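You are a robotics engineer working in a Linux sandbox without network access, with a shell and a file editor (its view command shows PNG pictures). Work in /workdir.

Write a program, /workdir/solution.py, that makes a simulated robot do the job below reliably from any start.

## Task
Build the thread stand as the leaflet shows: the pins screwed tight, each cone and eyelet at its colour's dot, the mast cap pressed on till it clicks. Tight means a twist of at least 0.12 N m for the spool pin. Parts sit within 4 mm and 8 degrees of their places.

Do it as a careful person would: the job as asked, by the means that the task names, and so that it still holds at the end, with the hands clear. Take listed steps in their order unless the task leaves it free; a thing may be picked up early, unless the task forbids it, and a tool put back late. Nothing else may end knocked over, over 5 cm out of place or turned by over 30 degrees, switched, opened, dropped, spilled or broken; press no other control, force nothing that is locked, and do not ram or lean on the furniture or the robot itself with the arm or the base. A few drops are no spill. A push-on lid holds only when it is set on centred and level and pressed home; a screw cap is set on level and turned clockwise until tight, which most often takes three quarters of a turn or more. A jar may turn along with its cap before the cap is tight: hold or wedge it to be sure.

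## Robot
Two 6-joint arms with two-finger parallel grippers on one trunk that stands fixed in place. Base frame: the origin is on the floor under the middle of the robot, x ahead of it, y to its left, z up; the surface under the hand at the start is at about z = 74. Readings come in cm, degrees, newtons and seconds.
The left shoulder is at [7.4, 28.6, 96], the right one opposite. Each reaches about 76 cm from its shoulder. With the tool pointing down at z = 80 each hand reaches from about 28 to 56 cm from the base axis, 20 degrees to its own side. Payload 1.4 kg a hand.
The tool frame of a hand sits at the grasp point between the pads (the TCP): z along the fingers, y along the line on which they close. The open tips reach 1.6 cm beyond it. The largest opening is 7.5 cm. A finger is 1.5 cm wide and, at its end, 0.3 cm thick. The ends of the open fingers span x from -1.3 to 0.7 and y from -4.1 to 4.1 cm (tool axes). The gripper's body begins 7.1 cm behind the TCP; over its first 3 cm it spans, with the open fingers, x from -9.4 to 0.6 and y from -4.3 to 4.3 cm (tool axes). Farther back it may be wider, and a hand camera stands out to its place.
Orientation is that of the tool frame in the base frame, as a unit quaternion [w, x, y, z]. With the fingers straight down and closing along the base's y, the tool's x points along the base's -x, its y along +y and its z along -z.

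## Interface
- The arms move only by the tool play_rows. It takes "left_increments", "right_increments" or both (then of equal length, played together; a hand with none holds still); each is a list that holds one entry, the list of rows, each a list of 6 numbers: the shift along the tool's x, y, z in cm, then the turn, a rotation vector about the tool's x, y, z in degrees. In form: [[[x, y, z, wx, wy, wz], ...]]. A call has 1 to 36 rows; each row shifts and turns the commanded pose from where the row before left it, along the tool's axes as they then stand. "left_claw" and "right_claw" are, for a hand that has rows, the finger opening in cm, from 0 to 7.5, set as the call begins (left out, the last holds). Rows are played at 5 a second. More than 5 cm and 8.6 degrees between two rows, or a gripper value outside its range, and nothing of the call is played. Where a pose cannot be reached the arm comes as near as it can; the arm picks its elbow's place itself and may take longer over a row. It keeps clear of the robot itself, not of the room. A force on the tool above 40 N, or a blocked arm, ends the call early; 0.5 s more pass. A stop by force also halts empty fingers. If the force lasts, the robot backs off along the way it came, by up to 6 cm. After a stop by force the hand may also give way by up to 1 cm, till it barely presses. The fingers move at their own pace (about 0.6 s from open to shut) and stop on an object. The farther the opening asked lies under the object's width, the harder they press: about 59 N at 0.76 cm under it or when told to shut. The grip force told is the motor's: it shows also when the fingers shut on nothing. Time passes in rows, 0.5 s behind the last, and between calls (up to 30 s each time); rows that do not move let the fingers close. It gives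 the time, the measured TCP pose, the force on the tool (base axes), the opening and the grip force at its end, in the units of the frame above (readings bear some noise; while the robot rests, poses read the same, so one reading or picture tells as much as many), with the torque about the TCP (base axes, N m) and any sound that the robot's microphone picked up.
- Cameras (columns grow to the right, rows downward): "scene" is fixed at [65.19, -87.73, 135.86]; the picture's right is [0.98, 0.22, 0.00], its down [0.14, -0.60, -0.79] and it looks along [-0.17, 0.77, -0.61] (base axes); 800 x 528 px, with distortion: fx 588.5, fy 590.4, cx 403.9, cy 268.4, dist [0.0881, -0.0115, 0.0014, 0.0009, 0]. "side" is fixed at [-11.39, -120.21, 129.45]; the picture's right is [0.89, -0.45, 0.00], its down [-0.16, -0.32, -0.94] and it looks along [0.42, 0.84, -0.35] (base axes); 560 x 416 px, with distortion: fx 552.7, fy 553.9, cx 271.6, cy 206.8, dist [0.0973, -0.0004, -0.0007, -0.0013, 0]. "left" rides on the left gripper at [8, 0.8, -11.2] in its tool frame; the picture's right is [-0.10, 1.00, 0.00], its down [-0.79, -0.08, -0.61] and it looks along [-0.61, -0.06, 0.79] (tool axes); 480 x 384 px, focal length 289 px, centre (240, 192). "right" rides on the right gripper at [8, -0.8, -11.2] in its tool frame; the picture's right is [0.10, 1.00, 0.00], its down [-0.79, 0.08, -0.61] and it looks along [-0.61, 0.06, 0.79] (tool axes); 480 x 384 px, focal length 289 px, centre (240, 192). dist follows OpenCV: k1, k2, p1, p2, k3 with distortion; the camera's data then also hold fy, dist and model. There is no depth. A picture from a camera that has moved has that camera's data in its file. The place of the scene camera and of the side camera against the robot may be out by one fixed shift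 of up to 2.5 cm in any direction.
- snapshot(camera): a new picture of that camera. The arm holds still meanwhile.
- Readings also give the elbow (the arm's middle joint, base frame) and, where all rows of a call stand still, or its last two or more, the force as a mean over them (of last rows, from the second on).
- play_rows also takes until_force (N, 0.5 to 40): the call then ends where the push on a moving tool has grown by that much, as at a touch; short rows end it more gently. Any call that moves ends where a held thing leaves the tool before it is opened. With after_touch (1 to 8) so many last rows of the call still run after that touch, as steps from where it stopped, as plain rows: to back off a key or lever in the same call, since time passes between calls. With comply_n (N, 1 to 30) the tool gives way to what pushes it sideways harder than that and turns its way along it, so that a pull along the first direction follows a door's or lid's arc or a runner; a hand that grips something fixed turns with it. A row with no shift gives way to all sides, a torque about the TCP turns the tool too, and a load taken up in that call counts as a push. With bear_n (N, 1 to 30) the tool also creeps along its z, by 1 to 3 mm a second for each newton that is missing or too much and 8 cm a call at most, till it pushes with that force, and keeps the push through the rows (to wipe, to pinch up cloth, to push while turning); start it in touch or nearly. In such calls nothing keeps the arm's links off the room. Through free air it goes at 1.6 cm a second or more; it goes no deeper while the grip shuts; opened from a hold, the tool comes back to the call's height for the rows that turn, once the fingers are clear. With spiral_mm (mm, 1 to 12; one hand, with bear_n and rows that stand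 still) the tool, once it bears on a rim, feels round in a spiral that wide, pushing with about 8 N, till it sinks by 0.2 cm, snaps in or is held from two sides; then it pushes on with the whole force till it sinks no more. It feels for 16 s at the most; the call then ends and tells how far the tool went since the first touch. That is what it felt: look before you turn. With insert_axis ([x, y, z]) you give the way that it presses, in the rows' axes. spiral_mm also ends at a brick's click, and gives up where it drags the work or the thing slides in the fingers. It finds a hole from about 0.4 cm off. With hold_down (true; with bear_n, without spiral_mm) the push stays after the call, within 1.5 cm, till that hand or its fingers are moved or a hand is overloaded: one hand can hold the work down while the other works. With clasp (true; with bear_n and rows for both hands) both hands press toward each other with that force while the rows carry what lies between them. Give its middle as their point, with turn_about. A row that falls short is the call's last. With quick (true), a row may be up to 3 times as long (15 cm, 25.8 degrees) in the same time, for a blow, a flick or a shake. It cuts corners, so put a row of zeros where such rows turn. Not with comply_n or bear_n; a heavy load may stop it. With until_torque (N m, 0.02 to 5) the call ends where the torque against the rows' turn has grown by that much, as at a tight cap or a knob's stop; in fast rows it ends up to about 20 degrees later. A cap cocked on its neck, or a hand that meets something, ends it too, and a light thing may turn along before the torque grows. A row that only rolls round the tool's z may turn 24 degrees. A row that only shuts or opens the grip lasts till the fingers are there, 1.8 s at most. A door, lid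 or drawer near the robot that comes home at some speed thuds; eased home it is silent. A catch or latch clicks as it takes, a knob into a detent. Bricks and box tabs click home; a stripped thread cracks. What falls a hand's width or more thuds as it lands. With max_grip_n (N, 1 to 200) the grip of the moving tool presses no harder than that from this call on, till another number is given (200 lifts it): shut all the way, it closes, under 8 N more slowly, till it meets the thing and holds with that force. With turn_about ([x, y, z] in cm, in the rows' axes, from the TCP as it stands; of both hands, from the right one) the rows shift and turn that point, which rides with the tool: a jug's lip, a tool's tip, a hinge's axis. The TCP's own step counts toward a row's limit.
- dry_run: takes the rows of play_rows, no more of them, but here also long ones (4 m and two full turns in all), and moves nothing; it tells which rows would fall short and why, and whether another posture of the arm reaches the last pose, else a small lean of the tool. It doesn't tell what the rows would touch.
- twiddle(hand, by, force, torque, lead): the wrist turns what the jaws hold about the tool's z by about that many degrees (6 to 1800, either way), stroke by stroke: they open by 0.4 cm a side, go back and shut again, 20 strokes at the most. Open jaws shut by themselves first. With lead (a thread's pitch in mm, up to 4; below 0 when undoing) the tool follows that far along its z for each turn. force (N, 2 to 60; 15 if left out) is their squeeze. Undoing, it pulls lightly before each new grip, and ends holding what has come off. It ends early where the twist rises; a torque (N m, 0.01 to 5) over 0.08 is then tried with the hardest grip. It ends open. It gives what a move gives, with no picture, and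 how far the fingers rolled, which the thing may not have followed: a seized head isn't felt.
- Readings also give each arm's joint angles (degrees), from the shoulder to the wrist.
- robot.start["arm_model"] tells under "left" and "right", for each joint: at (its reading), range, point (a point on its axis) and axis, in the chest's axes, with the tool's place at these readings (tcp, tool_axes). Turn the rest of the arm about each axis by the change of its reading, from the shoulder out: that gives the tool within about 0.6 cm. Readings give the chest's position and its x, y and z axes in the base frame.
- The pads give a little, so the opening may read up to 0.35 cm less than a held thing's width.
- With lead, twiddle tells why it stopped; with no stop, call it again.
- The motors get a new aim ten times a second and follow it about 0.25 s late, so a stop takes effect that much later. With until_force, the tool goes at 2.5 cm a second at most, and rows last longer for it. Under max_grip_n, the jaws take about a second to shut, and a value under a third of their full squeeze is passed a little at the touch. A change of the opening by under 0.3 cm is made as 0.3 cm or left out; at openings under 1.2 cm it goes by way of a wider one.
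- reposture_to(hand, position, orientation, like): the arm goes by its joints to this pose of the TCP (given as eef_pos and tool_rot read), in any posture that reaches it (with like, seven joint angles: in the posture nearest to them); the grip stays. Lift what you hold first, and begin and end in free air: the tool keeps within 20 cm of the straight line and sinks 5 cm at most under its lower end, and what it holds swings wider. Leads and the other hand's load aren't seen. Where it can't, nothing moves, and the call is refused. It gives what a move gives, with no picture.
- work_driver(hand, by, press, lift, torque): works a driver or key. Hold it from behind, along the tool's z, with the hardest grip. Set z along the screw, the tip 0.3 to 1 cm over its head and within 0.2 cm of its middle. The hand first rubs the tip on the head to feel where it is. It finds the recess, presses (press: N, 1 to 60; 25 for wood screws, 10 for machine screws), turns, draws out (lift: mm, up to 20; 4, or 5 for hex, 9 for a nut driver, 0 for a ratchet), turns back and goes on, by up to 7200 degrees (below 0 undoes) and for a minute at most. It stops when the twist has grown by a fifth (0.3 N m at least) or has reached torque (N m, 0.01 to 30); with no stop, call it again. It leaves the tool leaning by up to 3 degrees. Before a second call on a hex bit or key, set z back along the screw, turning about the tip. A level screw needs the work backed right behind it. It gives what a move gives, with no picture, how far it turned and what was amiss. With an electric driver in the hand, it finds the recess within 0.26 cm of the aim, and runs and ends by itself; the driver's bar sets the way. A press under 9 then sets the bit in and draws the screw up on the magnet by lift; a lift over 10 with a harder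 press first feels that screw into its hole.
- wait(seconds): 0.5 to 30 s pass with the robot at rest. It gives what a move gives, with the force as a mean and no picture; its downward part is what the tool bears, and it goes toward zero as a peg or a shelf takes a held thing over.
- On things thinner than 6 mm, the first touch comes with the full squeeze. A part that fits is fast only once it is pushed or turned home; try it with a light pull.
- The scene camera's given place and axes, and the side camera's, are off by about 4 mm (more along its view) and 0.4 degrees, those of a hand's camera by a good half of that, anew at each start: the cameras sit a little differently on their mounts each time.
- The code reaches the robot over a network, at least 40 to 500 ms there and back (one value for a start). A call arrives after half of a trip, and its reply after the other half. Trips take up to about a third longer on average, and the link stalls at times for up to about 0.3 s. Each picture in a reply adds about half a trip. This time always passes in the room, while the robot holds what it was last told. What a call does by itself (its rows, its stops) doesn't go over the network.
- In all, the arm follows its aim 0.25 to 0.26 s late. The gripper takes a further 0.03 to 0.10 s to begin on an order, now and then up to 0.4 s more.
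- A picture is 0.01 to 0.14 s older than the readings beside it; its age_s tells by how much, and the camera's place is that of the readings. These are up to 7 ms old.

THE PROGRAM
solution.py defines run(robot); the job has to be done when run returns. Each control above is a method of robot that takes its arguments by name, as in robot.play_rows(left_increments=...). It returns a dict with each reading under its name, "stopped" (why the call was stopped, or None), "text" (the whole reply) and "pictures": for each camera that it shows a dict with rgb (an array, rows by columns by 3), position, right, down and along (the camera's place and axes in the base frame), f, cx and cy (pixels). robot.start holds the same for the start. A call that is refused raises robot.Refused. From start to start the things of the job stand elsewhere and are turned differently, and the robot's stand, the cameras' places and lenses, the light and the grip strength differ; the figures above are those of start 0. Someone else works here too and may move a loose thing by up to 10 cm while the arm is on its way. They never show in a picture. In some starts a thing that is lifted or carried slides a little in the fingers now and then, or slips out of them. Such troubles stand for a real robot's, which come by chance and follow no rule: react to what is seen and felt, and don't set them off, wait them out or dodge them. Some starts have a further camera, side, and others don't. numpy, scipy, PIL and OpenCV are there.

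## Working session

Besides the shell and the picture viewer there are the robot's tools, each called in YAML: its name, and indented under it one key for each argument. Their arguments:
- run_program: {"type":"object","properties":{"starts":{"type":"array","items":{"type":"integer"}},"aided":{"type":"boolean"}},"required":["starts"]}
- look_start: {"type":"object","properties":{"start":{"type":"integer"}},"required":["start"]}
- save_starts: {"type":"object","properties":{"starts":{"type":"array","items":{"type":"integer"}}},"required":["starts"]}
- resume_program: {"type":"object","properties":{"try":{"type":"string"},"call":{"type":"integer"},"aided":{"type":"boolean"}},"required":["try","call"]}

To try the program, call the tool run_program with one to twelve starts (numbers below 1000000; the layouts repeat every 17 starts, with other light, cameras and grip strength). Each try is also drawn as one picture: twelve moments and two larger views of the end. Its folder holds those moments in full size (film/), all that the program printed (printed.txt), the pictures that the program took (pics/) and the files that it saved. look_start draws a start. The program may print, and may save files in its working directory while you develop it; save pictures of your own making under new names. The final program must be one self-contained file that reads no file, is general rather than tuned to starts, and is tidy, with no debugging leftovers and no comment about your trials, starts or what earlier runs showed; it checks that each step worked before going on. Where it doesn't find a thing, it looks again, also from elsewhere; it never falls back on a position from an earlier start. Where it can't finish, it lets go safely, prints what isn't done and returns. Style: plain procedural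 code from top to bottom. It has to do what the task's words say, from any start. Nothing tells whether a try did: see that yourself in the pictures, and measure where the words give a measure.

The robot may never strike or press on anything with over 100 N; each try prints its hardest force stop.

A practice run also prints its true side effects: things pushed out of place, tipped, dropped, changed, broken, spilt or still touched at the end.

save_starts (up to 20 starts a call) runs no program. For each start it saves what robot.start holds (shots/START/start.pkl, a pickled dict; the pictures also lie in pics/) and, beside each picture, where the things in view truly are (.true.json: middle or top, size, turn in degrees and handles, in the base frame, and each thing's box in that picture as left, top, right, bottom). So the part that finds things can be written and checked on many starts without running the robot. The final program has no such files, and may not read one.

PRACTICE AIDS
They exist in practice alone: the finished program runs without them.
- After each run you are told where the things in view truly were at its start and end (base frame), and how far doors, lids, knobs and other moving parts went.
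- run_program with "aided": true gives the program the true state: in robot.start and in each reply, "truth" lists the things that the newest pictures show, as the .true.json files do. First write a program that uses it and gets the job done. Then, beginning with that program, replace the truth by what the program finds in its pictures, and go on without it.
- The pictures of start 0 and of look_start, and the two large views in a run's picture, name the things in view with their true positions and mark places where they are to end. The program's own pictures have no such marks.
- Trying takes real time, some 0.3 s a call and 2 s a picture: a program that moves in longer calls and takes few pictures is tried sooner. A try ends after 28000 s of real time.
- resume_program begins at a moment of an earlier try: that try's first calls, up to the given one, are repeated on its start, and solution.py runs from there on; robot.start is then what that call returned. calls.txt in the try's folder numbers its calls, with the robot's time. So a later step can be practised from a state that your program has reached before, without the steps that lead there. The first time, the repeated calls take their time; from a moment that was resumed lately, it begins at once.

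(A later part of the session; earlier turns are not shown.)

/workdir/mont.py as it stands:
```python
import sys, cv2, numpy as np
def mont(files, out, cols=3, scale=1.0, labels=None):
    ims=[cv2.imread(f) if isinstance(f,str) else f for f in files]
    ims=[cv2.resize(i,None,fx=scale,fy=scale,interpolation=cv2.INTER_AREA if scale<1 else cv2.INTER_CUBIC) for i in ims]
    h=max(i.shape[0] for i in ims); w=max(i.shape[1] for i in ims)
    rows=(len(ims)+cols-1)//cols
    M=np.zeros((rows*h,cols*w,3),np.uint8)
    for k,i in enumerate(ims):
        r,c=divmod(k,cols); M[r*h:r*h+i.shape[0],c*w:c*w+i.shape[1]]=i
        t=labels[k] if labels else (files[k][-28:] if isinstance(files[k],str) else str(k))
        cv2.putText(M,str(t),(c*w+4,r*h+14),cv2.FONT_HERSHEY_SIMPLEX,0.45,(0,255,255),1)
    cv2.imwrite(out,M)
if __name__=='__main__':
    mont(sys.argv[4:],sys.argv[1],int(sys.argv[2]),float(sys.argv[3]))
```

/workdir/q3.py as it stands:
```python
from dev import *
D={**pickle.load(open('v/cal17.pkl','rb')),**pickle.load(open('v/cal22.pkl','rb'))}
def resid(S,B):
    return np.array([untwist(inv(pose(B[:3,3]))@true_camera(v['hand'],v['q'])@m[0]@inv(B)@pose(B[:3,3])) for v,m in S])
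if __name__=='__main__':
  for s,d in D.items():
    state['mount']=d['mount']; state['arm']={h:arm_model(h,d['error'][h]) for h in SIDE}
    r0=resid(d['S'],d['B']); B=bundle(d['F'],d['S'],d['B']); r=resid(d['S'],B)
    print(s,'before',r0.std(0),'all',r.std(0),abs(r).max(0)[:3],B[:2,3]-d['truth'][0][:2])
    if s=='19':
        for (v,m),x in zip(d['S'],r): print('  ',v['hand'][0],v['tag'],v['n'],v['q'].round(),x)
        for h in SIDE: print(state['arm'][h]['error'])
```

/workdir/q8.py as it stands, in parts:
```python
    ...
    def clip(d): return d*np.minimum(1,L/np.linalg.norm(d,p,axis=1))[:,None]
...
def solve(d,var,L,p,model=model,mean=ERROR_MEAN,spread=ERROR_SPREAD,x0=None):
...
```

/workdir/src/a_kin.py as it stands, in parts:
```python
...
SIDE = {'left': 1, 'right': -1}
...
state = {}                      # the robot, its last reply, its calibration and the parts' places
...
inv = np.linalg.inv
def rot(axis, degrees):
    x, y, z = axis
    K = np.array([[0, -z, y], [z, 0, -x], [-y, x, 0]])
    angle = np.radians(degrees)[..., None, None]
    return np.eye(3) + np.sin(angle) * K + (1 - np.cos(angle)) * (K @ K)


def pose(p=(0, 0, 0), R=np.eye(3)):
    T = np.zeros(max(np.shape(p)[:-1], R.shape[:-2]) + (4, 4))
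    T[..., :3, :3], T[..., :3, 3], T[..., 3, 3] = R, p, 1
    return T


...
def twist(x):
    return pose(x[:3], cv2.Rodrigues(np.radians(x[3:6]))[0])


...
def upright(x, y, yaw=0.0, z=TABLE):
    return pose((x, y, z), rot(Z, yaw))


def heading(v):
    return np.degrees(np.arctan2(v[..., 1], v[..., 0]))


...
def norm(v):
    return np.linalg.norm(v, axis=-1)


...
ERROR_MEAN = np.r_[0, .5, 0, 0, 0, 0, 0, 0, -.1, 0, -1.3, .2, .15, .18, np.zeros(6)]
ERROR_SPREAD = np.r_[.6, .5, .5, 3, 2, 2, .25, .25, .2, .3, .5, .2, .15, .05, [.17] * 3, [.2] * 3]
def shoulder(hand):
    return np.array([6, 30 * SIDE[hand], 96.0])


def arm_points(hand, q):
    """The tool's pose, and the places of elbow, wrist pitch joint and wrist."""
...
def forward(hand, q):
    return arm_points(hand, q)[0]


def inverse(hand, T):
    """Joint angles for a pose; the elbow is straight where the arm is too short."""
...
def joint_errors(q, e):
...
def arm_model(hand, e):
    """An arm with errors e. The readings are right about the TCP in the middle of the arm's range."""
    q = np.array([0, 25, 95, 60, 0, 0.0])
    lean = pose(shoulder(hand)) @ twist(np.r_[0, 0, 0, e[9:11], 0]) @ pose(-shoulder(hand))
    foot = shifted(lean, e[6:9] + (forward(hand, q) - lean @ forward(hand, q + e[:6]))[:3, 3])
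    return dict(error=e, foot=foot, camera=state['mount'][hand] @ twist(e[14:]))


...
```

```bash
cd /workdir && cat src/h_do.py; cat q8.py q9.py q10.py
```

```text
# ---------------------------------------------------------------- looking for a part again

def survey(hand, shift=(0, 0, 0)):
    """Pictures of the hand's half of the table."""
    return [watch(hand, np.array([x, y * SIDE[hand], TABLE]) + shift, distance, tilt)
            for x, y, tilt, distance in ((32, 45, -3, 36), (44, 38, 8, 38), (58, 54, 24, 42), (66, 33, 26, 42),
                                         (64, 8, 26, 42), (46, 6, 10, 38), (31, -4, -6, 36), (32, 22, -6, 36))]


def watch(hand, target, distance, tilt, aside=0):
    """A picture of a place, taken as nearly as wished as the arm and the room allow."""
    options = [(aim(hand, target, distance + d, .6 * bearing(hand, target) + aside + a, tilt + t),
                abs(d) / 2 + abs(a) / 10 + abs(t) / 3)
               for d in (-6, 0, 6, 12) for a in (-30, 0, 30) for t in range(-12, 49, 6)]
    poses = np.array([T for T, _ in options])
    costs = np.array([cost for _, cost in options]) + .3 * awkwardness(hand, poses)
    body, points = hand_body(0), obstacles()
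    for i in np.argsort(costs)[:np.isfinite(costs).sum()]:
        if over_table(poses[i], body) > 15 and gaps(hand, joints_for(hand, poses[i]), body, points).min() > 2.5:
            travel(hand, poses[i], claw=0)
            break
    return look(hand)


def views_around(p):
    hands = [hand for hand in SIDE if p[1] * SIDE[hand] > -8]
    return [watch(hand, p, 34, np.clip(norm(p[:2] - shoulder(hand)[:2]) - 32, -5, 40), aside)
            for hand in hands for aside in ((0,), (-30, 30))[len(hands) == 1]]


def seek(part):
    """Looks for a part that is not where it was thought to be: near by, and then everywhere."""
    raise RuntimeError(f"the {part['kind']} can't be found")


# ---------------------------------------------------------------- handling parts

def lift(hand, height):
    """Straight up, or as far up as the arm goes."""
    path = np.array(line(hand, told(hand), shifted(told(hand), height * Z), 1.5))
    play(hand, path[np.minimum.accumulate(np.minimum(margin(path), body_gap(hand, path))) > .4])


def holding(part):
    return abs(width(part['hand']) - part['grasp']['across']) < .2 * part['grasp']['across'] + .2


def let_go(part, rise):
    hand = part['hand']
    grip(hand, part['grasp']['across'] + 1.4)
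    del part['held']
    state['told'][hand] = read_pose(hand)
    lift(hand, rise)


def take(move):
    """Picks a part up. Tells whether that worked; if not, the part's place has been looked up anew."""
    part, hand, g = move['part'], move['hand'], move['grasp']
    kind, G = part['kind'], move['turn'] @ g['pose']
    rise = rise_over(kind, part['pose'], part['pose'] @ G)
    travel(hand, shifted(part['pose'] @ G, rise * Z), claw=g['opening'])
    view = look(hand)
    turnable = SPINS[kind] != ROUND or part['pose'][2, 2] < .9
    P, match = locate([view], SHAPES[kind], part['pose'], [.6, .6, .12, 0, 0, 5 * turnable], search=12)
    note('take', kind, hand, untwist(inv(part['pose']) @ P), match, likeness([view], kind, P))
    if match < .3:
        seek(part)
        return False
    off = norm((P - part['pose'])[:2, 3])
    part['pose'] = shifted(P, (part['pose'] - P)[2, 3] * Z)
    if off > 1.2 or not np.isfinite(awkwardness(hand, P @ G)):
        return False
    T = P @ G
    straight(hand, shifted(T, 1.8 * Z), step=1.5)
    settle(hand, shifted(T, 1.8 * Z), .08)
    straight(hand, shifted(T, -.2 * Z * (g['across'] < 1)), step=.7)
    held = inv(here(hand)) @ P @ move['turn']
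    note(' down', (here(hand) - T)[:3, 3], F(hand))
    squeeze(hand, SQUEEZE[kind])
    part.update(hand=hand, grasp=g, held=shifted(held, -(held @ g['pose'])[1, 3] * Y))
    note(' shut', F(hand))
    if holding(part):
        lift(hand, 4.5)
    if holding(part):
        return True
    let_go(part, rise)
    seek(part)
    return False


def bring(part, P):
    """Carries a part to a pose and measures how it lies in the hand. Gives the picture, or None if it is lost."""
    hand, kind = part['hand'], part['kind']
    travel(hand, P @ inv(part['held']), part)
    settle(hand, P @ inv(part['held']), .1)
    if not holding(part):
        let_go(part, 2)
        seek(part)
        return None
    return look_in_hand(part)


def look_in_hand(part):
    view, C = look(part['hand']), tool_in_camera(part['hand'])
    best = -1, None
    for pitch, search in ((0, 5), (0, 18), (8, 18), (-8, 18), (18, 25), (-18, 25)):
        held = twist([0, 0, 0, 0, pitch, 0]) @ part['held']
        x, match, _ = fit([(view, SHAPES[part['kind']], lambda x: C @ twist(x) @ held)],
                          np.array([.25, .08, .25, 1.5, 3, 1.5]) * (1, 2)[search > 5], search)
        if match > best[0] + .1:
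            best = match, twist(x) @ held
        if best[0] > .55:
            break
    note(' held', untwist(best[1] @ inv(part['held'])), best[0])
    part['held'] = best[1]
    return view


def set_down(move):
    part, hand, P = move['part'], move['hand'], move['place']
    if bring(part, shifted(P, 3 * Z)):
        T = P @ inv(part['held'])
        settle(hand, shifted(T, 2 * Z), .1)
        straight(hand, shifted(T, -.25 * Z), step=.5)
        note(' set', (here(hand) - T)[:3, 3], F(hand))
        straight(hand, shifted(T, (here(hand) - T)[2, 3] * Z))
        part['pose'] = P
        let_go(part, rise_over(part['kind'], P, T))


def fetch(parts, seat, rise, hold=None):
    """Gets one of the parts into a hand in a way that suits its seat, and tells the move that is left."""
    for _ in range(14):
        move = min((plan_move(part, seat, rise, hold) for part in parts), key=lambda m: m['cost'])
        if move['cost'] == np.inf:
            raise RuntimeError(f"no {parts[0]['kind']} can be brought to its place")
        note('move', move['cost'], move['last'], centre(move['part']), move['place'][:3, 3], move['place'][2, 2], move['grasp']['pose'][2, 2:])
        if take(move):
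            if move['last']:
                return move
            set_down(move)
    raise RuntimeError(f"the {parts[0]['kind']} could not be picked up")


# ---------------------------------------------------------------- fitting parts

def loose(kind):
    return [p for p in state['parts'] if p['kind'] == kind and 'seat' not in p]


def fix(part, seat):
    part.update(seat=seat, pose=state['base']['pose'] @ seat)


def seen_shift(view, part, target, point):
    """How far from where it is thought to be a picture shows a point of the target that a held part fits on."""
    B = state['base']['pose']
    in_front = posed(SHAPES[part['kind']], inv(B) @ true_tool(view['hand'], view['q']) @ part['held'], False)
    built = [p for p in state['parts'] if 'seat' in p]
    seen, match = locate([view], sum((posed(SHAPES[p['kind']], p['seat']) for p in built), in_front),
                         B, [.4, .4, .2, .3, .3, .6], search=10)
    first = apply(seen @ inv(B), point) - point, match
    shape = sum((posed(SHAPES[p['kind']], p['seat'], p is target) for p in built), in_front)
    seen, match = locate([view], shape, seen, [.15, .15, .1, 0, 0, 0], reaches=(4, 2.5, 1.5))
    note(' target', *first, apply(seen @ inv(B), point) - point, match)
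    return apply(seen @ inv(B), point) - point


def tries(T):
    """Tool poses round an aim: first along the camera's view, in which the picture tells least."""
    across = T[:3, 1]
    along = np.cross(across, Z)
    return [shifted(T, a * along + b * across) for a, b in
            ((0, 0), (.22, 0), (-.22, 0), (0, .16), (0, -.16), (.44, 0), (-.44, 0),
             (.22, .16), (-.22, -.16), (.22, -.16), (-.22, .16))]


def slide_down(hand, T, levels):
    """Lowers the tool level by level over T; tells whether nothing held it up."""
    for z in levels:
        straight(hand, shifted(T, z * Z), step=.5)
        note('  level', z, (here(hand) - T)[:3, 3], F(hand))
        if (here(hand) - T)[2, 3] > max(z, 0) + .55:
            return False
    return True


# For each kind: the height over its seat at which it first meets its partner, and the levels to feel at.
ENTRIES = dict(holder=(6.6, (5.6, -.2)), cone=(6.3, (3.1, -.2)), tube=(2.8, (1.8, -.2)),
               extension=(2.4, (1.4, -.3)), guide=(2.2, (1.4, .5, -.2)), cap=(.8, (.2, -.2, -.6, -1, -1.5, -2)))


def put_on(parts, target, seat):
    """Sets one of the parts on the target; seat is its pose on the base."""
    kind = parts[0]['kind']
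    entry, levels = ENTRIES[kind]
    for _ in range(4):
        move = fetch(parts, state['base']['pose'] @ seat, entry + 1)
        part, hand, P = move['part'], move['hand'], move['place']
        view = bring(part, shifted(P, (entry + 1) * Z))
        if not view:
            continue
        T = shifted(P, seen_shift(view, part, target, P[:3, 3] + entry * Z)) @ inv(part['held'])
        for T in tries(T):
            straight(hand, shifted(T, (entry + .6) * Z))
            settle(hand, shifted(T, (entry + .6) * Z))
            if slide_down(hand, T, levels):
                break
            if kind == 'cap':
                break
            straight(hand, shifted(T, (entry + .6) * Z), step=1)
        else:
            raise RuntimeError(f'the {kind} would not go on')
        look(hand, 'down')
        straight(hand, shifted(T, (here(hand) - T)[2, 3] * Z))
        let_go(part, rise_over(kind, P, T))
        fix(part, seat)
        look(hand, 'after')
        report(part)
        return part


# ---------------------------------------------------------------- screwing

def best_stroke(seat):
    """The hand, the grasp and the headings, clockwise, with which a nut is best turned at its seat."""
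    headings, points, best = np.arange(175, -180, -5), obstacles(), (-np.inf, None)
    for hand in SIDE:
        for g in NUT_GRASPS:
            poses = pose(seat[:3, 3] + .3 * Z, rot(Z, headings)) @ g['pose']
            cost = np.maximum(awkwardness(hand, poses), awkwardness(hand, shifted(poses, Z)))
            fine = [c < 7 and gaps(hand, joints_for(hand, T), g['body'], points).min() > .5 for T, c in zip(poses, cost)]
            for run in np.split(np.arange(len(headings)), np.flatnonzero(np.diff(fine)) + 1):
                worth = min(5 * (len(run) - 1), 190) - 20 * g['cost'] - 5 * np.mean(cost[run])
                if fine[run[0]] and len(run) > 10 and worth > best[0]:
                    easy = run[(cost + awkwardness(hand, shifted(poses, 3 * Z)))[run].argmin()]
                    best = worth, (hand, g, headings[run[0]], headings[easy], headings[run[-1]])
    return best[1]


def arc(hand, axis, G, start, end, sink=0.0, step=7.5):
    """The path of a tool that holds a thing by G and turns it about an upright axis."""
    share = np.linspace(0, 1, int(abs(end - start) / step) + 2)[1:]
    return list(joints_for(hand, pose(axis - np.outer(share * sink, Z), rot(Z, start + share * (end - start))) @ G))


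def twist_felt(hand):
    return state['reply'][hand + '_wrist_torque'][2]


def screw_on(stud):
    """Sets a pin on a stud and turns it till it is tight."""
    seat = state['base']['pose'] @ pose(stud)
    hand, g, first, easy, last = best_stroke(seat)
    note('stroke', hand, g['cost'], first, easy, last)
    part = fetch(loose('pin'), seat, 3, (hand, g))['part']
    P = pose(seat[:3, 3], rot(Z, easy))
    view = bring(part, shifted(P, 3 * Z))
    P = shifted(P, seen_shift(view, part, state['base'], P[:3, 3]))
    G = inv(part['held'])
    settle(hand, shifted(P @ G, 1.5 * Z))
    slide_down(hand, P @ G, (.6, .2))
    axis = P[:3, 3] + .3 * Z
    play(hand, arc(hand, axis, G, easy, first))
    note(' back', (here(hand) @ inv(G) - P)[:3, 3], F(hand))
    play(hand, arc(hand, axis, G, first, last))
    note(' turn', (here(hand) @ inv(G) - P)[:3, 3], F(hand))
    straight(hand, shifted(told(hand), 1.2 * Z), step=.4)
    note(' pull', (here(hand) @ inv(G) - P)[:3, 3], F(hand))
    straight(hand, shifted(told(hand), -1.0 * Z), step=.4)
    axis, sink, felt = P[:3, 3] + .55 * Z, (first - last) / 3600, []
    for stroke in range(int(9 * 360 / (first - last))):
        grip(hand, g['opening'])
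        state['told'][hand] = read_pose(hand)
        play(hand, arc(hand, axis, G, last, first, step=16), quick=True)
        settle(hand, pose(axis, rot(Z, first)) @ G, .08)
        squeeze(hand, SQUEEZE['pin'])
        play(hand, arc(hand, axis, G, first, last, sink))
        axis = axis - sink * Z
        felt.append(twist_felt(hand))
        if stroke > 4 and felt[-1] > np.median(felt) + .15:
            break
    note(' felt', np.array(felt), F(hand))
    grip(hand, g['opening'])
    state['told'][hand] = read_pose(hand)
    play(hand, arc(hand, axis, G, last, easy, step=16), quick=True)
    let_go(part, 9)
    fix(part, pose(stud))
    look(hand, 'after')
    report(part)
    return part
from q3 import *
import time
for s in('19','24'): D[s]['S']+=pickle.load(open(f'v/sweep{s}.pkl','rb'))
def untw(T): return np.c_[T[:,:3,3],Rotation.from_matrix(T[:,:3,:3]).as_rotvec(degrees=True)]
def model(h,q,e,var,L,p):
    a=arm_model(h,e); lean=pose(shoulder(h))@twist(np.r_[0,0,0,e[9:11],0])@pose(-shoulder(h)); s=(a['foot']-lean)[:3,3]
    q1=q+joint_errors(q,e)
    if var=='old': return a['foot']@forward(h,q1)@a['camera']
    def delta(qq,eps): return (inverse(h,shifted(forward(h,qq),eps*s))-qq)/eps
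    def clip(d): return d*np.minimum(1,L/np.linalg.norm(d,p,axis=1))[:,None]
    if var=='A': d=clip(delta(q1,.001))
    if var=='C': d=clip(delta(q1,1))
    if var=='B':
        d=0
        for _ in range(3):
            qq=q1+d; qq[:,2]=np.maximum(qq[:,2],17); d=clip(delta(qq,.001))
    if var=='S':
        f=np.minimum(1,L/np.linalg.norm(delta(q1,.001),p,axis=1)); return shifted(lean@forward(h,q1),f[:,None]*s)@a['camera']
    return lean@forward(h,q1+d)@a['camera']
def wh(m): return np.linalg.inv(np.linalg.cholesky(np.linalg.inv(m[2])+np.diag([.03]*3+[.06]*3)**2))
def solve(d,var,L,p,model=model,mean=ERROR_MEAN,spread=ERROR_SPREAD,x0=None):
    state['mount']=d['mount']; n=len(mean)
    G={h:(np.array([v['q'] for v,m in d['S'] if v['hand']==h]),np.array([m[0] for v,m in d['S'] if v['hand']==h]),np.array([wh(m) for v,m in d['S'] if v['hand']==h])) for h in SIDE}
    Fi={h:(m[0],wh(m)) for h,m in d['F']}
    def miss(x,raw=False):
        P=d['B']@upright(*x[-4:-1],0); r=[]; out=[]
        for i,h in enumerate(SIDE):
            e=mean+spread*x[n*i:n*i+n]; e[8]+=x[-1]; q,C,W=G[h]
            E=model(h,q,e,var,L,p)
            r+=[(W@untw(C@inv(P)@E)[...,None]).ravel(),Fi[h][1]@untwist(Fi[h][0]@state['mount'][h]@twist(e[14:20]))]
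            out.append((q,untw(inv(pose(P[:3,3]))@E@C@inv(P)@pose(P[:3,3])),e))
        return out if raw else np.concatenate(r+[x[:-4],x[-4:]/[3,3,10,.5]])
    if x0 is None: x0=np.r_[np.concatenate([(np.r_[d['error'][h],mean[20:]]-mean)/spread for h in SIDE]),0,0,0,0]
    res=least_squares(miss,x0,loss='soft_l1',f_scale=2.5,ftol=1e-4)
    return res.cost,miss(res.x,True),res.x
if __name__=='__main__':
  for var,L,p in eval(sys.argv[1]):
    t=time.time(); c=[solve(D[s],var,L,p)[0] for s in('17','19','20','24','23','25')]
    print(var,L,p,np.round(c),round(sum(c)),f'{time.time()-t:.0f}s',flush=True)
from q8 import *
def m2(h,q,e,var,L,p): return model(h,q,e[:20],var,e[20],p)
var=sys.argv[1]
for s in sys.argv[2:]:
    c,out,x=solve(D[s],var,0,np.inf,m2,np.r_[ERROR_MEAN,8.6],np.r_[ERROR_SPREAD*2,3]); print(s,c)
    for (q,r,e),h in zip(out,SIDE):
        print(h,e[:14],e[20],r.std(0))
        if abs(e[3])>4:
            for qq,rr in list(zip(q,r))[:21]:
                R=rot(Z,-qq[0]); print('   ',qq.round(),np.r_[R@rr[:3],R@rr[3:]])
from q8 import *
for s,hs in(('19',SIDE),('24',['right'])):
  d=D[s]; state['mount']=d['mount']; state['arm']={h:arm_model(h,d['error'][h]) for h in SIDE}
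  B=upright(*d['truth'][0][:2],heading(d['B'][:,0]))
  for h in hs:
    for v,m in [x for x in d['S'] if x[0]['tag']=='sweep' and x[0]['hand']==h][:17:1]:
        if m[1]<.75: continue
        T=B@inv(m[0])@inv(state['arm'][h]['camera']); q=v['q']; R=forward(h,q); dq=inverse(h,T)-q
        print(s,h[0],q[1:4].round(),'dq',dq.round(1),'pitch',dq[1:4].sum().round(1),'tcp',rot(Z,-q[0])@(T-R)[:3,3])
```

```bash
cd /workdir && cat q3.py dev.py m1.py src/tlib.py | head -120; ls; ls v | head -60
```

```text
from dev import *
D={**pickle.load(open('v/cal17.pkl','rb')),**pickle.load(open('v/cal22.pkl','rb'))}
def resid(S,B):
    return np.array([untwist(inv(pose(B[:3,3]))@true_camera(v['hand'],v['q'])@m[0]@inv(B)@pose(B[:3,3])) for v,m in S])
if __name__=='__main__':
  for s,d in D.items():
    state['mount']=d['mount']; state['arm']={h:arm_model(h,d['error'][h]) for h in SIDE}
    r0=resid(d['S'],d['B']); B=bundle(d['F'],d['S'],d['B']); r=resid(d['S'],B)
    print(s,'before',r0.std(0),'all',r.std(0),abs(r).max(0)[:3],B[:2,3]-d['truth'][0][:2])
    if s=='19':
        for (v,m),x in zip(d['S'],r): print('  ',v['hand'][0],v['tag'],v['n'],v['q'].round(),x)
        for h in SIDE: print(state['arm'][h]['error'])
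import sys,pickle,glob
for f in sorted(glob.glob('/workdir/src/[a-w]_*.py')): exec(compile(open(f).read(),f,'exec'))
np.set_printoptions(precision=2,suppress=True,linewidth=160)
from mont import mont
from scipy.spatial import cKDTree
def load(run):
    L=[]
    with open(glob.glob(f'/workdir/runs/{run}*/log.pkl')[0],'rb') as f:
        while True:
            try: e=pickle.load(f)
            except EOFError: break
            L+= e if isinstance(e,list) else [e]
    return L
def setup(e):
    state.update(reply=e['r'],mount=e['mount']); state['arm']={h:arm_model(h,e['error'][h]) for h in SIDE}
def view_of(e,keep=False):
    if not keep: setup(e)
    return make_view(e['cam'],e['pic'],e['r'][e['cam']+'_width'])
def draw(view,items,s=3,crop=None,gamma=0.7,gap=4.):
    im=(255*(view['rgb'][:,:,::-1]/255.)**gamma).astype(np.uint8); im=cv2.resize(im,None,fx=s,fy=s,interpolation=cv2.INTER_CUBIC)
    for k,(shape,C) in enumerate(items):
        P,uv,n,K=marks(view,shape,C,gap=gap)
        for u in uv: cv2.circle(im,tuple(np.round((u+.5)*s*16-8).astype(int)),int(5+3*s),[(255,0,255),(0,255,0),(255,255,0)][k%3],-1,cv2.LINE_AA,4)
    if crop: im=im[int(crop[1]*s):int(crop[3]*s),int(crop[0]*s):int(crop[2]*s)]
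    return im
def around(view,C,p=(0,0,0),w=60,h=None):
    u=pixel(view,apply(C,p)); h=h or w; u=np.clip(u,[w,h],[480-w,384-h]); return (u[0]-w,u[1]-h,u[0]+w,u[1]+h)
def shapefit(fn,g0,views,reaches=(4,3,2,1.5),gs=0.3,ps=(1,1,1,3,3,3)):
    """views: list of (view,C). returns params and refined C's"""
    g0=np.array(g0,float); ng=len(g0); x=np.r_[g0,np.zeros(6*len(views))]
    F=(lambda g,p:fn(g,p)) if fn.__code__.co_argcount==2 else (lambda g,p:fn(g))
    for reach in reaches:
        E=[]
        for j,(pic,C) in enumerate(views):
            P,uv,n,K=marks(pic,F(x[:ng],pic),C@twist(x[ng+6*j:][:6]),gap=2.)
            d,st=find_edges(pic,uv,n,reach); ok=st>0.03; E.append(((uv+d[:,None]*n)[ok],n[ok],np.minimum(st[ok]/.12,1),K[ok]))
        def one(g,d,j):
            pic,C=views[j]; p=dict(pic); p['mask']=np.zeros_like(pic['mask'])
            P,uv,n,K=marks(p,F(g,p),C@twist(d),gap=.7); e,ne,w,Ke=E[j]
            i=cKDTree(np.c_[uv,K*100]).query(np.c_[e,Ke*100])[1]; m=n[i]*np.sign((n[i]*ne).sum(1))[:,None]
            return ((e-uv[i])*m).sum(1)
        for it in range(3):
            H=np.diag(1/np.r_[np.ones(ng)*gs,np.tile(ps,len(views))]**2); b=-H@(x-np.r_[g0,np.zeros(6*len(views))]); rs=[]
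            for j in range(len(views)):
                idx=np.r_[np.arange(ng),ng+6*j+np.arange(6)]; y=x[idx]; r=one(y[:ng],y[ng:],j); J=[]
                for k in range(len(y)):
                    h=.02 if k<ng+3 else .1; y2=y.copy(); y2[k]+=h; J.append(np.clip((one(y2[:ng],y2[ng:],j)-r)/h,-60,60))
                J=np.array(J).T; w=E[j][2]/(1+(r/(reach/4))**2)
                H[np.ix_(idx,idx)]+=J.T@(J*w[:,None]); b[idx]-=J.T@(w*r); rs.append(np.median(abs(r)))
            x=x+np.linalg.solve(H,b)
    print('g',x[:ng],'med res',np.array(rs))
    return x[:ng],[C@twist(x[ng+6*j:][:6]) for j,(p,C) in enumerate(views)]
def survey_of(run):
    L=load(run); st=pickle.load(open(glob.glob(f'/workdir/runs/{run}*/cal.pkl')[0],'rb')); state.update(st); state['reply']=L[-1]['r']
    if 'error' in st: state['arm']={h:arm_model(h,st['error'][h]) for h in SIDE}
    return [view_of(e,True) for e in L if e['tag'] in('survey','cal')],L
def truth_parts(truth):
    P=[]
    for t in truth:
        n=t['name'].split()[-1]; x,y,z=t['centre']
        P.append(dict(kind=n,pose=pose((x,y,z),rot(Z,t['yaw'])@rot(Y,t['tilt']))@pose((0,.4*(n=='guide'),-t['size'][2]/2))))
    return P
from dev import *
import time
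ims=[]
for s in sys.argv[1:]:
    V,L=survey_of(f'021_start{s}')
    state['base']=dict(kind='base',pose=state['base'],seat=np.eye(4)); state.update(lays={},busy=None)
    map_table(V)
    pickle.dump({k:v for k,v in state.items() if k not in('robot','reply')},open(f'/workdir/v/s{s}.pkl','wb'))
    im=np.zeros(GRID.shape[:2]+(3,),np.uint8); im[state['table']]=90; im[state['bare']]=160
    for pts,c in((points_of(state['parts'])[:-1],(0,255,0)),(state['strange'],None)):
        for p in pts:
            i,j=np.round((p[:2]-GRID[0,0,:2])/CELL).astype(int)
            if 0<=i<im.shape[0] and 0<=j<im.shape[1]: im[i,j]=c or (255-8*(p[2]-74),0,255)
    ims.append(im.transpose(1,0,2)[::-1].copy()); print(s,[p.get('colour') for p in state['parts'] if p['kind']=='cone'],len(state['strange']))
pickle.dump(ims,open(f'/workdir/v/m{sys.argv[1]}.pkl','wb'))
def take(part,plan,force=200):
    h,g=plan['hand'],plan['grasp']; G=plan['turn']@g['pose']
    print(part['kind'],h,'cost',round(plan['cost'],1),'q',joints_for(h,part['pose']@G),joints_for(h,plan['place']@g['pose']))
    travel(h,part['pose']@G@pose(-BACK*Z),claw=g['across']+2)
    v=look(h,part['kind']+' pre'); W,m=locate([v],SHAPES[part['kind']],part['pose'],[.5,.5,.05,0,0,3*(len(SPINS[part['kind']])<3)],search=6)
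    print(' seen',untwist(inv(part['pose'])@W),round(m,2)); part['pose']=W
    straight(h,W@G,step=1); settle(h,W@G,.1); part['held']=inv(here(h))@W@plan['turn']; grip(h,0,max_grip_n=force); print(' ',F(h))
    straight(h,shifted(told(h),lift_of(part)*Z),step=1); print(' ',F(h))
def inhand(h,part):
    v=look(h,part['kind']+' held'); T=true_tool(h,v['q']); C=inv(v['eye'])@T
    x,m,_=fit([(v,SHAPES[part['kind']],lambda x:C@twist(x)@part['held'])],[.2,.1,.2,.5,2,.5],search=4)
    print(' held',x,round(m,2)); part['held']=twist(x)@part['held']; return v
def put(part,plan,rise,levels,target,**kw):
    h=plan['hand']; P=plan['place']
    travel(h,shifted(P,rise*Z)@inv(part['held']),part); settle(h,shifted(P,rise*Z)@inv(part['held'])); v=inhand(h,part)
    W=target['pose']; shape=SHAPES[target['kind']]+posed(SHAPES[part['kind']],inv(W)@here(h)@part['held'],False)
    W2,m=locate([v],shape,W,[.2,.2,.15,.4,.4,.5],search=4); print(' target',untwist(inv(W)@W2),round(m,2))
    P=shifted(P,(W2@inv(W)@P)[:3,3]-P[:3,3])
    T=P@inv(part['held']); settle(h,shifted(T,rise*Z))
    for z in levels:
        straight(h,shifted(T,z*Z),step=.4,**kw); print('  ',z,(here(h)@part['held'])[:3,3]-P[:3,3],F(h).split(']',1)[1],sound())
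    look(h,'down'); straight(h,T); grip(h,plan['grasp']['across']+1.2); part['pose']=P
    straight(h,told(h)@pose(-BACK*Z),step=1); look(h,'after')
__pycache__
dev.py
f1.py
f10.py
f2.py
f3.py
f4.py
f5.py
f6.py
f7.py
f8.py
f9.py
lay.py
lay2.py
m1.py
mk.sh
mont.py
old
ov.py
p1.py
pics
q1.py
q10.py
q2.py
q3.py
q4.py
q5.py
q6.py
q7.py
q8.py
q9.py
runs
shots
showlog.py
solution.py
src
start0
v
a.png
b.png
c1.pkl
cal17.pkl
cal22.pkl
dd.pkl
l.png
m1.png
m17.pkl
m2.png
m22.pkl
o1
o2
s17.pkl
s18.pkl
s19.pkl
s20.pkl
s21.pkl
s22.pkl
s23.pkl
s24.pkl
s25.pkl
sweep19.pkl
sweep24.pkl
```

```bash
cd /workdir && cat > q11.py <<'E'
from q8 import *
def jac(h,q):
    T=forward(h,q); J=[]
    for k in range(6):
        T2=forward(h,q+np.eye(6)[k]*.01); dR=T2[:,:3,:3]@T[:,:3,:3].swapaxes(1,2)
        J.append(np.c_[(T2-T)[:,:3,3]/100,dR[:,2,1],dR[:,0,2],dR[:,1,0]]/np.radians(.01))
    return np.stack(J,-1),T
def m3(h,q,e,var,L,p):
    lam,rho=p
    a=arm_model(h,e[:20]); lean=pose(shoulder(h))@twist(np.r_[0,0,0,e[9:11],0])@pose(-shoulder(h)); s=(a['foot']-lean)[:3,3]
    q1=q+joint_errors(q,e)
    J,T=jac(h,q1); W=np.r_[1,1,1,rho,rho,rho]; J=J*W[:,None]
    if var=='D': b=np.tile(np.r_[s/100,0,0,0],(len(q),1)); pre=lean
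    else: b=np.c_[((a['foot']@T)-T)[:,:3,3]/100,np.tile(np.radians([e[9],e[10],0]),(len(q),1))]; pre=np.eye(4)
    d=np.degrees((J.swapaxes(1,2)@np.linalg.solve(J@J.swapaxes(1,2)+lam**2*np.eye(6),(b*W)[...,None]))[...,0])
    if L==0: L=e[20]
    d=d*np.minimum(1,L/abs(d).max(1))[:,None]
    return pre@forward(h,q1+d)@a['camera']
if __name__=='__main__':
  for var,L,p in eval(sys.argv[1]):
    t=time.time(); c=[solve(D[s],var,L,p,m3,np.r_[ERROR_MEAN,8.6],np.r_[ERROR_SPREAD,3])[0] for s in('17','19','20','24','23','25')]
    print(var,L,p,np.round(c),round(sum(c)),f'{time.time()-t:.0f}s',flush=True)
E
export OMP_NUM_THREADS=1
(python3 q11.py "[('D',0,(.001,1)),('D',99,(.02,1)),('D',99,(.03,1)),('D',99,(.02,.2)),('D',99,(.01,1))]" > v/o1 &  python3 q11.py "[('E',0,(.001,1)),('E',99,(.02,1)),('E',99,(.01,.3)),('E',0,(.01,1)),('E',0,(.01,.1))]" > v/o2; wait); cat v/o1 v/o2
```

```text
D 0 (0.001, 1) [126. 218.  62. 248.  29.  47.] 730 6s
D 99 (0.02, 1) [118. 505. 107. 963.  31.  48.] 1772 6s
D 99 (0.03, 1) [104. 471. 107. 947.  34.  50.] 1712 6s
D 99 (0.02, 0.2) [125. 800. 121. 959.  31.  52.] 2087 6s
D 99 (0.01, 1) [124. 629. 107. 974.  30.  48.] 1912 6s
E 0 (0.001, 1) [126. 143.  55. 211.  29.  42.] 606 6s
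E 99 (0.02, 1) [118. 503. 106. 964.  31.  47.] 1769 6s
E 99 (0.01, 0.3) [125. 589. 108. 971.  30.  48.] 1870 7s
E 0 (0.01, 1) [124. 143.  58. 208.  30.  47.] 610 6s
E 0 (0.01, 0.1) [121. 284. 122. 238.  30.  53.] 848 6s
```

```bash
cd /workdir && cat > q12.py <<'E'
from q11 import *
def m4(h,q,e,var,L,p):
    a=arm_model(h,e[:20]); de=joint_errors(q,e); q1=q+de
    J,T=jac(h,q1 if 'r' not in var else q)
    if 'r' in var: T=forward(h,q)
    b=np.c_[((a['foot']@T)-T)[:,:3,3]/100,np.tile(np.radians([e[9],e[10],0]),(len(q),1))]
    d=np.degrees((J.swapaxes(1,2)@np.linalg.solve(J@J.swapaxes(1,2)+p**2*np.eye(6),b[...,None]))[...,0])
    if 'x' in var: d=inverse(h,a['foot']@T)-q1
    if 'i' in var:
        for _ in range(2):
            qq=q1+d*np.minimum(1,12/abs(d).max(1))[:,None]; J,T2=jac(h,qq); G=a['foot']@T; dR=Rotation.from_matrix(G[:,:3,:3]@T2[:,:3,:3].swapaxes(1,2)).as_rotvec()
            b=np.c_[(G-T2)[:,:3,3]/100,dR]; d=qq-q1+np.degrees((J.swapaxes(1,2)@np.linalg.solve(J@J.swapaxes(1,2)+p**2*np.eye(6),b[...,None]))[...,0])
    if L==0: L=e[20]
    if 't' in var: d=d+de; q1=q
    if 'c' in var: d=np.clip(d,-L,L)
    elif '2' in var: d=d*np.minimum(1,L/norm(d))[:,None]
    elif 'h' in var: m=abs(d).max(1)[:,None]; d=d*L*np.tanh(m/L)/m
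    else: d=d*np.minimum(1,L/abs(d).max(1))[:,None]
    return forward(h,q1+d)@a['camera']
if __name__=='__main__':
  for var,L,p in eval(sys.argv[1]):
    t=time.time(); R=[solve(D[s],var,L,p,m4,np.r_[ERROR_MEAN,8.6],np.r_[ERROR_SPREAD,3]) for s in('17','19','20','24','23','25')]; c=[r[0] for r in R]
    print(var,L,p,np.round(c),round(sum(c)),np.array([[o[2][20] for o in r[1]] for r in R[:4]]).ravel().round(1),flush=True)
E
export OMP_NUM_THREADS=1
(python3 q12.py "[(v,0,.003) for v in ('','c','2','h','t','t2','tc','r','r2')]" > v/o1 &  python3 q12.py "[(v,0,.003) for v in ('x','x2','xt','xh','i','i2','it','rh')]" > v/o2; wait); cat v/o1 v/o2
```

```text
 0 0.003 [125. 143.  56. 211.  29.  45.] 609 [8.6 8.6 7.3 7.4 7.  8.6 6.  8.1]
c 0 0.003 [125. 531.  88. 917.  29.  48.] 1739 [ 8.6  8.6  1.3 26.3  8.3  8.6  8.6  2.1]
2 0 0.003 [125. 143.  55. 216.  29.  45.] 613 [ 8.6  8.6  8.6  8.5  7.8  8.6  7.5 10.7]
h 0 0.003 [121. 211.  57. 238.  27.  43.] 696 [ 5.5  8.5  7.9 12.3  7.   8.3  9.1  7.8]
t 0 0.003 [ 125.  561.  109. 1019.   29.   47.] 1891 [ 8.6  8.6 29.1 27.3 14.3  8.6 25.1 17.9]
t2 0 0.003 [125. 599. 116. 948.  29.  48.] 1866 [ 8.7  8.6 34.9 34.4 13.2  8.6  9.7 13.1]
tc 0 0.003 [ 125.  773.   88. 1605.   29.   47.] 2669 [ 8.6  8.6  5.  28.3  8.2  8.6  8.6  4.7]
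r 0 0.003 [124. 137.  59. 199.  30.  45.] 594 [8.6 8.6 7.4 7.4 7.6 8.6 6.2 8.1]
r2 0 0.003 [124. 137.  58. 206.  29.  45.] 601 [ 8.6  8.6  8.8  8.5  8.4  8.6  7.5 11. ]
x 0 0.003 [125. 238.  52. 226.  31.  51.] 722 [8.6 8.6 3.1 6.8 6.5 8.6 9.7 8.5]
x2 0 0.003 [125. 239.  50. 240.  30.  46.] 730 [ 8.6  8.6  3.7  7.7  6.9  8.6 11.4 11.4]
xt 0 0.003 [125. 665. 121. 642.  31.  51.] 1634 [ 8.6  8.6 25.5 26.5  9.   8.6 31.7 18. ]
xh 0 0.003 [123. 348.  48. 281.  27.  44.] 871 [ 7.   8.5  9.3 14.6  6.   8.8  9.9  8.7]
i 0 0.003 [125. 216.  46. 220.  31.  51.] 689 [8.6 8.6 8.7 6.9 9.7 8.6 9.4 8.4]
i2 0 0.003 [125. 217.  46. 231.  30.  46.] 694 [ 8.6  8.6 10.4  7.9 10.7  8.6 11.1 11.4]
it 0 0.003 [125. 778. 121. 708.  31.  51.] 1813 [ 8.6  8.6 34.5 35.6  9.1  8.6 28.9 21.3]
rh 0 0.003 [123. 205.  58. 220.  27.  44.] 677 [ 7.7  8.6  8.6 13.3  7.7  8.2  9.2  8.4]
```

```bash
cd /workdir && cat > q13.py <<'E'
from q8 import *
def m5(h,q,e,var,L,p):
    a=arm_model(h,e[:20]); de=joint_errors(q,e)
    T,elbow,bend,wrist=arm_points(h,q)
    d=(inverse(h,(np.eye(4)+.001*(a['foot']-np.eye(4)))@T)-q)/.001
    d=d*np.minimum(1,e[20]/abs(d).max(1))[:,None]
    u=rot(Z,q[:,0])[:,:,0]; r=lambda p,o:((p-o)*u).sum(1)
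    t2=(.5*r(elbow,shoulder(h))+.7*r(bend,shoulder(h))+.8*r(wrist,shoulder(h)))/60-1; t3=(.7*r(bend,elbow)+.8*r(wrist,elbow))/35-1
    de[:,1]+=e[21]*t2; de[:,2]+=e[22]*t3
    return forward(h,q+de+d)@a['camera']
if __name__=='__main__':
  for sp in eval(sys.argv[1]):
    R=[solve(D[s],0,0,0,m5,np.r_[ERROR_MEAN,7.4,0,0],np.r_[ERROR_SPREAD,sp]) for s in D]; c=[r[0] for r in R]
    print(sp,np.round(c),round(sum(c)))
  for s,r in zip(D,R):
    for o in r[1]: print(s,len(o[0]),o[2][:14].round(1),o[2][20:].round(2),o[1].std(0))
  for s,i in(('19',0),('24',1),('17',0)):
    q,r,e=R[list(D).index(s)][1][i]
    for qq,rr in zip(q,r):
        M=rot(Z,-qq[0])
        if abs(rr[:3]).max()>.2 or abs(rr[3:]).max()>.4: print(s,'   ',qq.round(),np.r_[M@rr[:3],M@rr[3:]])
E
export OMP_NUM_THREADS=1; python3 q13.py "[(.001,.001,.001),(1,.001,.001),(1,1,1)]"
```

```text
(0.001, 0.001, 0.001) [124.  35. 137.  59.  30.  32.  29. 204.  46.] 697
(1, 0.001, 0.001) [124.  35. 137.  59.  30.  32.  29. 200.  46.] 692
(1, 1, 1) [112.  27. 128.  51.  27.  25.  22. 179.  37.] 607
17 9 [-0.5  1.8  1.4 -4.8 -1.4 -0.6  0.3  0.1 -0.1 -0.3 -1.   0.1  0.1  0.2] [ 7.4  -0.64  4.28] [0.21 0.12 0.29 0.27 0.33 0.09]
17 12 [ 0.6  0.6  0.2  0.2  2.1  0.5  0.  -0.1 -0.1  0.1 -1.3  0.2  0.   0.2] [ 7.4   0.21 -0.12] [0.04 0.07 0.03 0.12 0.23 0.12]
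18 9 [-0.   0.7 -0.5  0.3 -0.   1.7  0.   0.  -0.1  0.  -1.1  0.3  0.1  0.2] [ 7.4   0.34 -0.17] [0.06 0.14 0.04 0.07 0.25 0.11]
18 12 [ 0.2  1.1 -0.1  2.6  0.1 -0.3 -0.1 -0.  -0.1  0.2 -1.6  0.3  0.2  0.2] [ 7.4   0.52 -0.2 ] [0.09 0.07 0.05 0.09 0.16 0.09]
19 31 [-0.4  0.7  0.1  4.4 -1.7  0.7 -0.1  0.   0.  -0.2 -1.2  0.4  0.1  0.3] [ 7.41  0.34 -0.1 ] [0.07 0.08 0.06 0.13 0.18 0.13]
19 27 [-0.5  1.   0.2  4.1 -0.1 -0.7 -0.3  0.1 -0.1  0.2 -1.4  0.1  0.2  0.2] [7.56 0.24 0.46] [0.07 0.05 0.05 0.12 0.24 0.14]
20 10 [ 0.1  0.9  0.8  2.6  0.6  4.6  0.3 -0.1 -0.1  0.1 -1.6  0.5  0.2  0.2] [7.42 0.11 0.68] [0.14 0.14 0.06 0.07 0.22 0.19]
20 11 [ 0.1  0.7  0.   0.3  0.9 -0.3  0.1  0.  -0.2  0.1 -1.5  0.3  0.2  0.2] [7.4  0.43 0.42] [0.06 0.07 0.05 0.11 0.14 0.12]
21 10 [ 0.8  0.4 -0.2 -1.6  2.8 -0.4  0.2 -0.1 -0.1  0.3 -1.1  0.2  0.1  0.2] [ 7.74  0.38 -0.01] [0.05 0.08 0.03 0.08 0.15 0.1 ]
21 10 [-0.5  0.9 -0.1  0.9 -1.9  2.3  0.  -0.  -0.1 -0.1 -1.5  0.2  0.1  0.2] [7.4  0.14 0.37] [0.04 0.15 0.06 0.11 0.16 0.13]
22 10 [ 0.2  0.6  0.3 -3.3  0.9  2.   0.1 -0.1 -0.1 -0.1 -1.5  0.3  0.1  0.2] [ 7.97  0.5  -0.41] [0.06 0.04 0.03 0.08 0.16 0.08]
22 11 [-0.1  0.7  0.  -2.5 -0.5 -0.2  0.1 -0.1 -0.2 -0.1 -1.3  0.2  0.   0.2] [ 7.4   0.36 -0.04] [0.05 0.11 0.04 0.09 0.16 0.1 ]
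23 9 [-0.2  0.7 -0.3 -0.6 -0.8 -2.8  0.  -0.  -0.2 -0.2 -1.1  0.3  0.1  0.2] [ 7.4   0.52 -0.06] [0.06 0.08 0.03 0.09 0.08 0.08]
23 10 [ 0.2  0.7  0.2  1.2 -0.2  2.1  0.   0.  -0.2  0.2 -1.5  0.3  0.1  0.2] [7.4  0.28 0.34] [0.03 0.07 0.04 0.06 0.13 0.09]
24 33 [-0.3  1.2  0.6 -2.7 -0.   1.3  0.6  0.1 -0.   0.1 -1.5  0.4 -0.   0.2] [6.72 0.28 0.65] [0.09 0.08 0.11 0.1  0.18 0.1 ]
24 27 [ 0.3  0.5  0.1 -6.9  2.5  0.5  0.1  0.   0.2  0.2 -1.2  0.2  0.1  0.2] [7.85 0.56 0.2 ] [0.1  0.08 0.11 0.28 0.28 0.25]
25 9 [-0.2  0.5  0.5  2.6 -0.7  1.   0.1  0.1 -0.1 -0.1 -0.9  0.3  0.1  0.2] [ 7.37  0.42 -0.9 ] [0.06 0.09 0.09 0.11 0.19 0.1 ]
25 13 [ 0.3  0.2 -0.4 -3.8  1.5  1.2  0.1  0.  -0.1  0.1 -0.6  0.2  0.2  0.2] [ 7.56  0.48 -0.48] [0.04 0.07 0.05 0.12 0.14 0.11]
19     [-22.  33.  61.  66.  22.  44.] [-0.08 -0.02  0.1   0.47 -0.33 -0.17]
19     [-36.  70.  28.  73.   2.  -1.] [-0.06 -0.04  0.04 -0.32  0.33  0.03]
24     [ 78.  24.  96.  69.  48. 102.] [-0.08  0.23  0.1   0.15 -0.04 -0.07]
24     [23. 63. 43. 76. -3. -2.] [ 0.03 -0.08  0.    0.32  0.62 -0.01]
24     [22. 69. 32. 82. -3. -3.] [ 0.05  0.12 -0.01  0.3  -0.04  0.41]
24     [23. 54. 51. 52. -3. -2.] [ 0.34  0.12 -0.4   1.33  0.49  0.4 ]
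24     [22. 54. 51. 52. -3. -2.] [-0.15 -0.04  0.13  0.76  0.03  0.52]
17     [-24.  20.  87.  47.  -5. -12.] [-0.03  0.19 -0.22  0.25  0.6   0.12]
17     [-34.  23.  78.  70.  -2. -16.] [ 0.23  0.03 -0.03  0.13  0.3  -0.04]
17     [-38.  55.  41.  55.   2.   1.] [ 0.35  0.12  0.06  0.14 -0.15  0.11]
17     [-59.  12. 117.   8. -28. -28.] [-0.12 -0.21  0.09 -0.03 -0.06 -0.12]
17     [-37.   3. 131.  -3.   3.   1.] [-0.3  -0.08  0.26  0.01  0.11  0.06]
17     [-23.  52.  26.  81.  22.  42.] [-0.23 -0.12 -0.79  0.23  0.99 -0.1 ]
17     [-7. 42. 71. 49. 48. 65.] [ 0.09 -0.21  0.15 -0.17 -0.43 -0.16]
```

```bash
cd /workdir && cat > q14.py <<'E'
from q13 import *
d=D['17']; state['mount']=d['mount']; state['arm']={h:arm_model(h,d['error'][h]) for h in SIDE}
B=upright(*d['truth'][0][:2],heading(d['B'][:,0])); h='left'
for v,m in [x for x in d['S'] if x[0]['hand']==h]:
    T=B@inv(m[0])@inv(state['arm'][h]['camera']); q=v['q']; R=forward(h,q); dq=inverse(h,T)-q
    print(v['tag'],v['n'],round(m[1],2),q.round(),'dq',dq.round(1),'pitch',dq[1:4].sum().round(1),'tcp',rot(Z,-q[0])@(T-R)[:3,3], np.sqrt(np.diag(inv(m[2]))))
E
python3 q14.py
```

```text
survey 304 0.83 [-24.  20.  87.  47.  -5. -12.] dq [-1.  -2.5  4.  -3.7 -1.3 -1.2] pitch -2.2 tcp [-0.19 -0.43  0.  ] [0.4  0.37 0.27 0.46 0.54 0.25]
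survey 239 0.85 [-34.  23.  78.  70.  -2. -16.] dq [-1.3 -2.3  3.7 -3.6 -1.5 -1.6] pitch -2.2 tcp [-0.   -0.52 -0.24] [0.54 0.45 0.28 0.57 0.62 0.33]
cal 425 0.83 [-38.  55.  41.  55.   2.   1.] dq [-1.1 -3.3  6.5 -4.8 -1.8 -1.1] pitch -1.7 tcp [-0.09 -0.66  0.1 ] [0.21 0.2  0.08 0.33 0.31 0.17]
cal 369 0.87 [-69.  37.  77.  43. -45. -60.] dq [-1.7  0.3  0.6 -1.6 -2.5 -1.8] pitch -0.7 tcp [ 0.51 -0.94 -0.01] [0.4  0.25 0.15 0.31 0.47 0.23]
cal 379 0.84 [-59.  12. 117.   8. -28. -28.] dq [-1.7 -0.6  1.  -1.5 -2.5 -1.4] pitch -1.2 tcp [ 0.1  -0.69  0.39] [0.4  0.23 0.13 0.3  0.48 0.23]
cal 372 0.8 [-37.   3. 131.  -3.   3.   1.] dq [-1.4 -1.3  1.9 -2.3 -2.3 -1. ] pitch -1.8 tcp [-0.14 -0.38  0.3 ] [0.28 0.22 0.13 0.27 0.34 0.2 ]
cal 386 0.82 [-31.  25.  93.  24.  12.  14.] dq [-1.1 -1.7  2.8 -3.  -2.1 -1.1] pitch -1.9 tcp [-0.15 -0.4   0.18] [0.27 0.25 0.11 0.36 0.38 0.22]
cal 322 0.87 [-23.  52.  26.  81.  22.  42.] dq [-0.6 -5.5  8.9 -6.8 -1.6 -1. ] pitch -3.4 tcp [ 0.3  -0.09  0.85] [0.36 0.46 0.18 0.55 0.4  0.42]
cal 367 0.77 [-7. 42. 71. 49. 48. 65.] dq [-0.3 -2.3  3.9 -3.2 -1.7 -0.7] pitch -1.6 tcp [-0.35  0.12 -0.13] [0.2  0.28 0.16 0.31 0.26 0.35]
```

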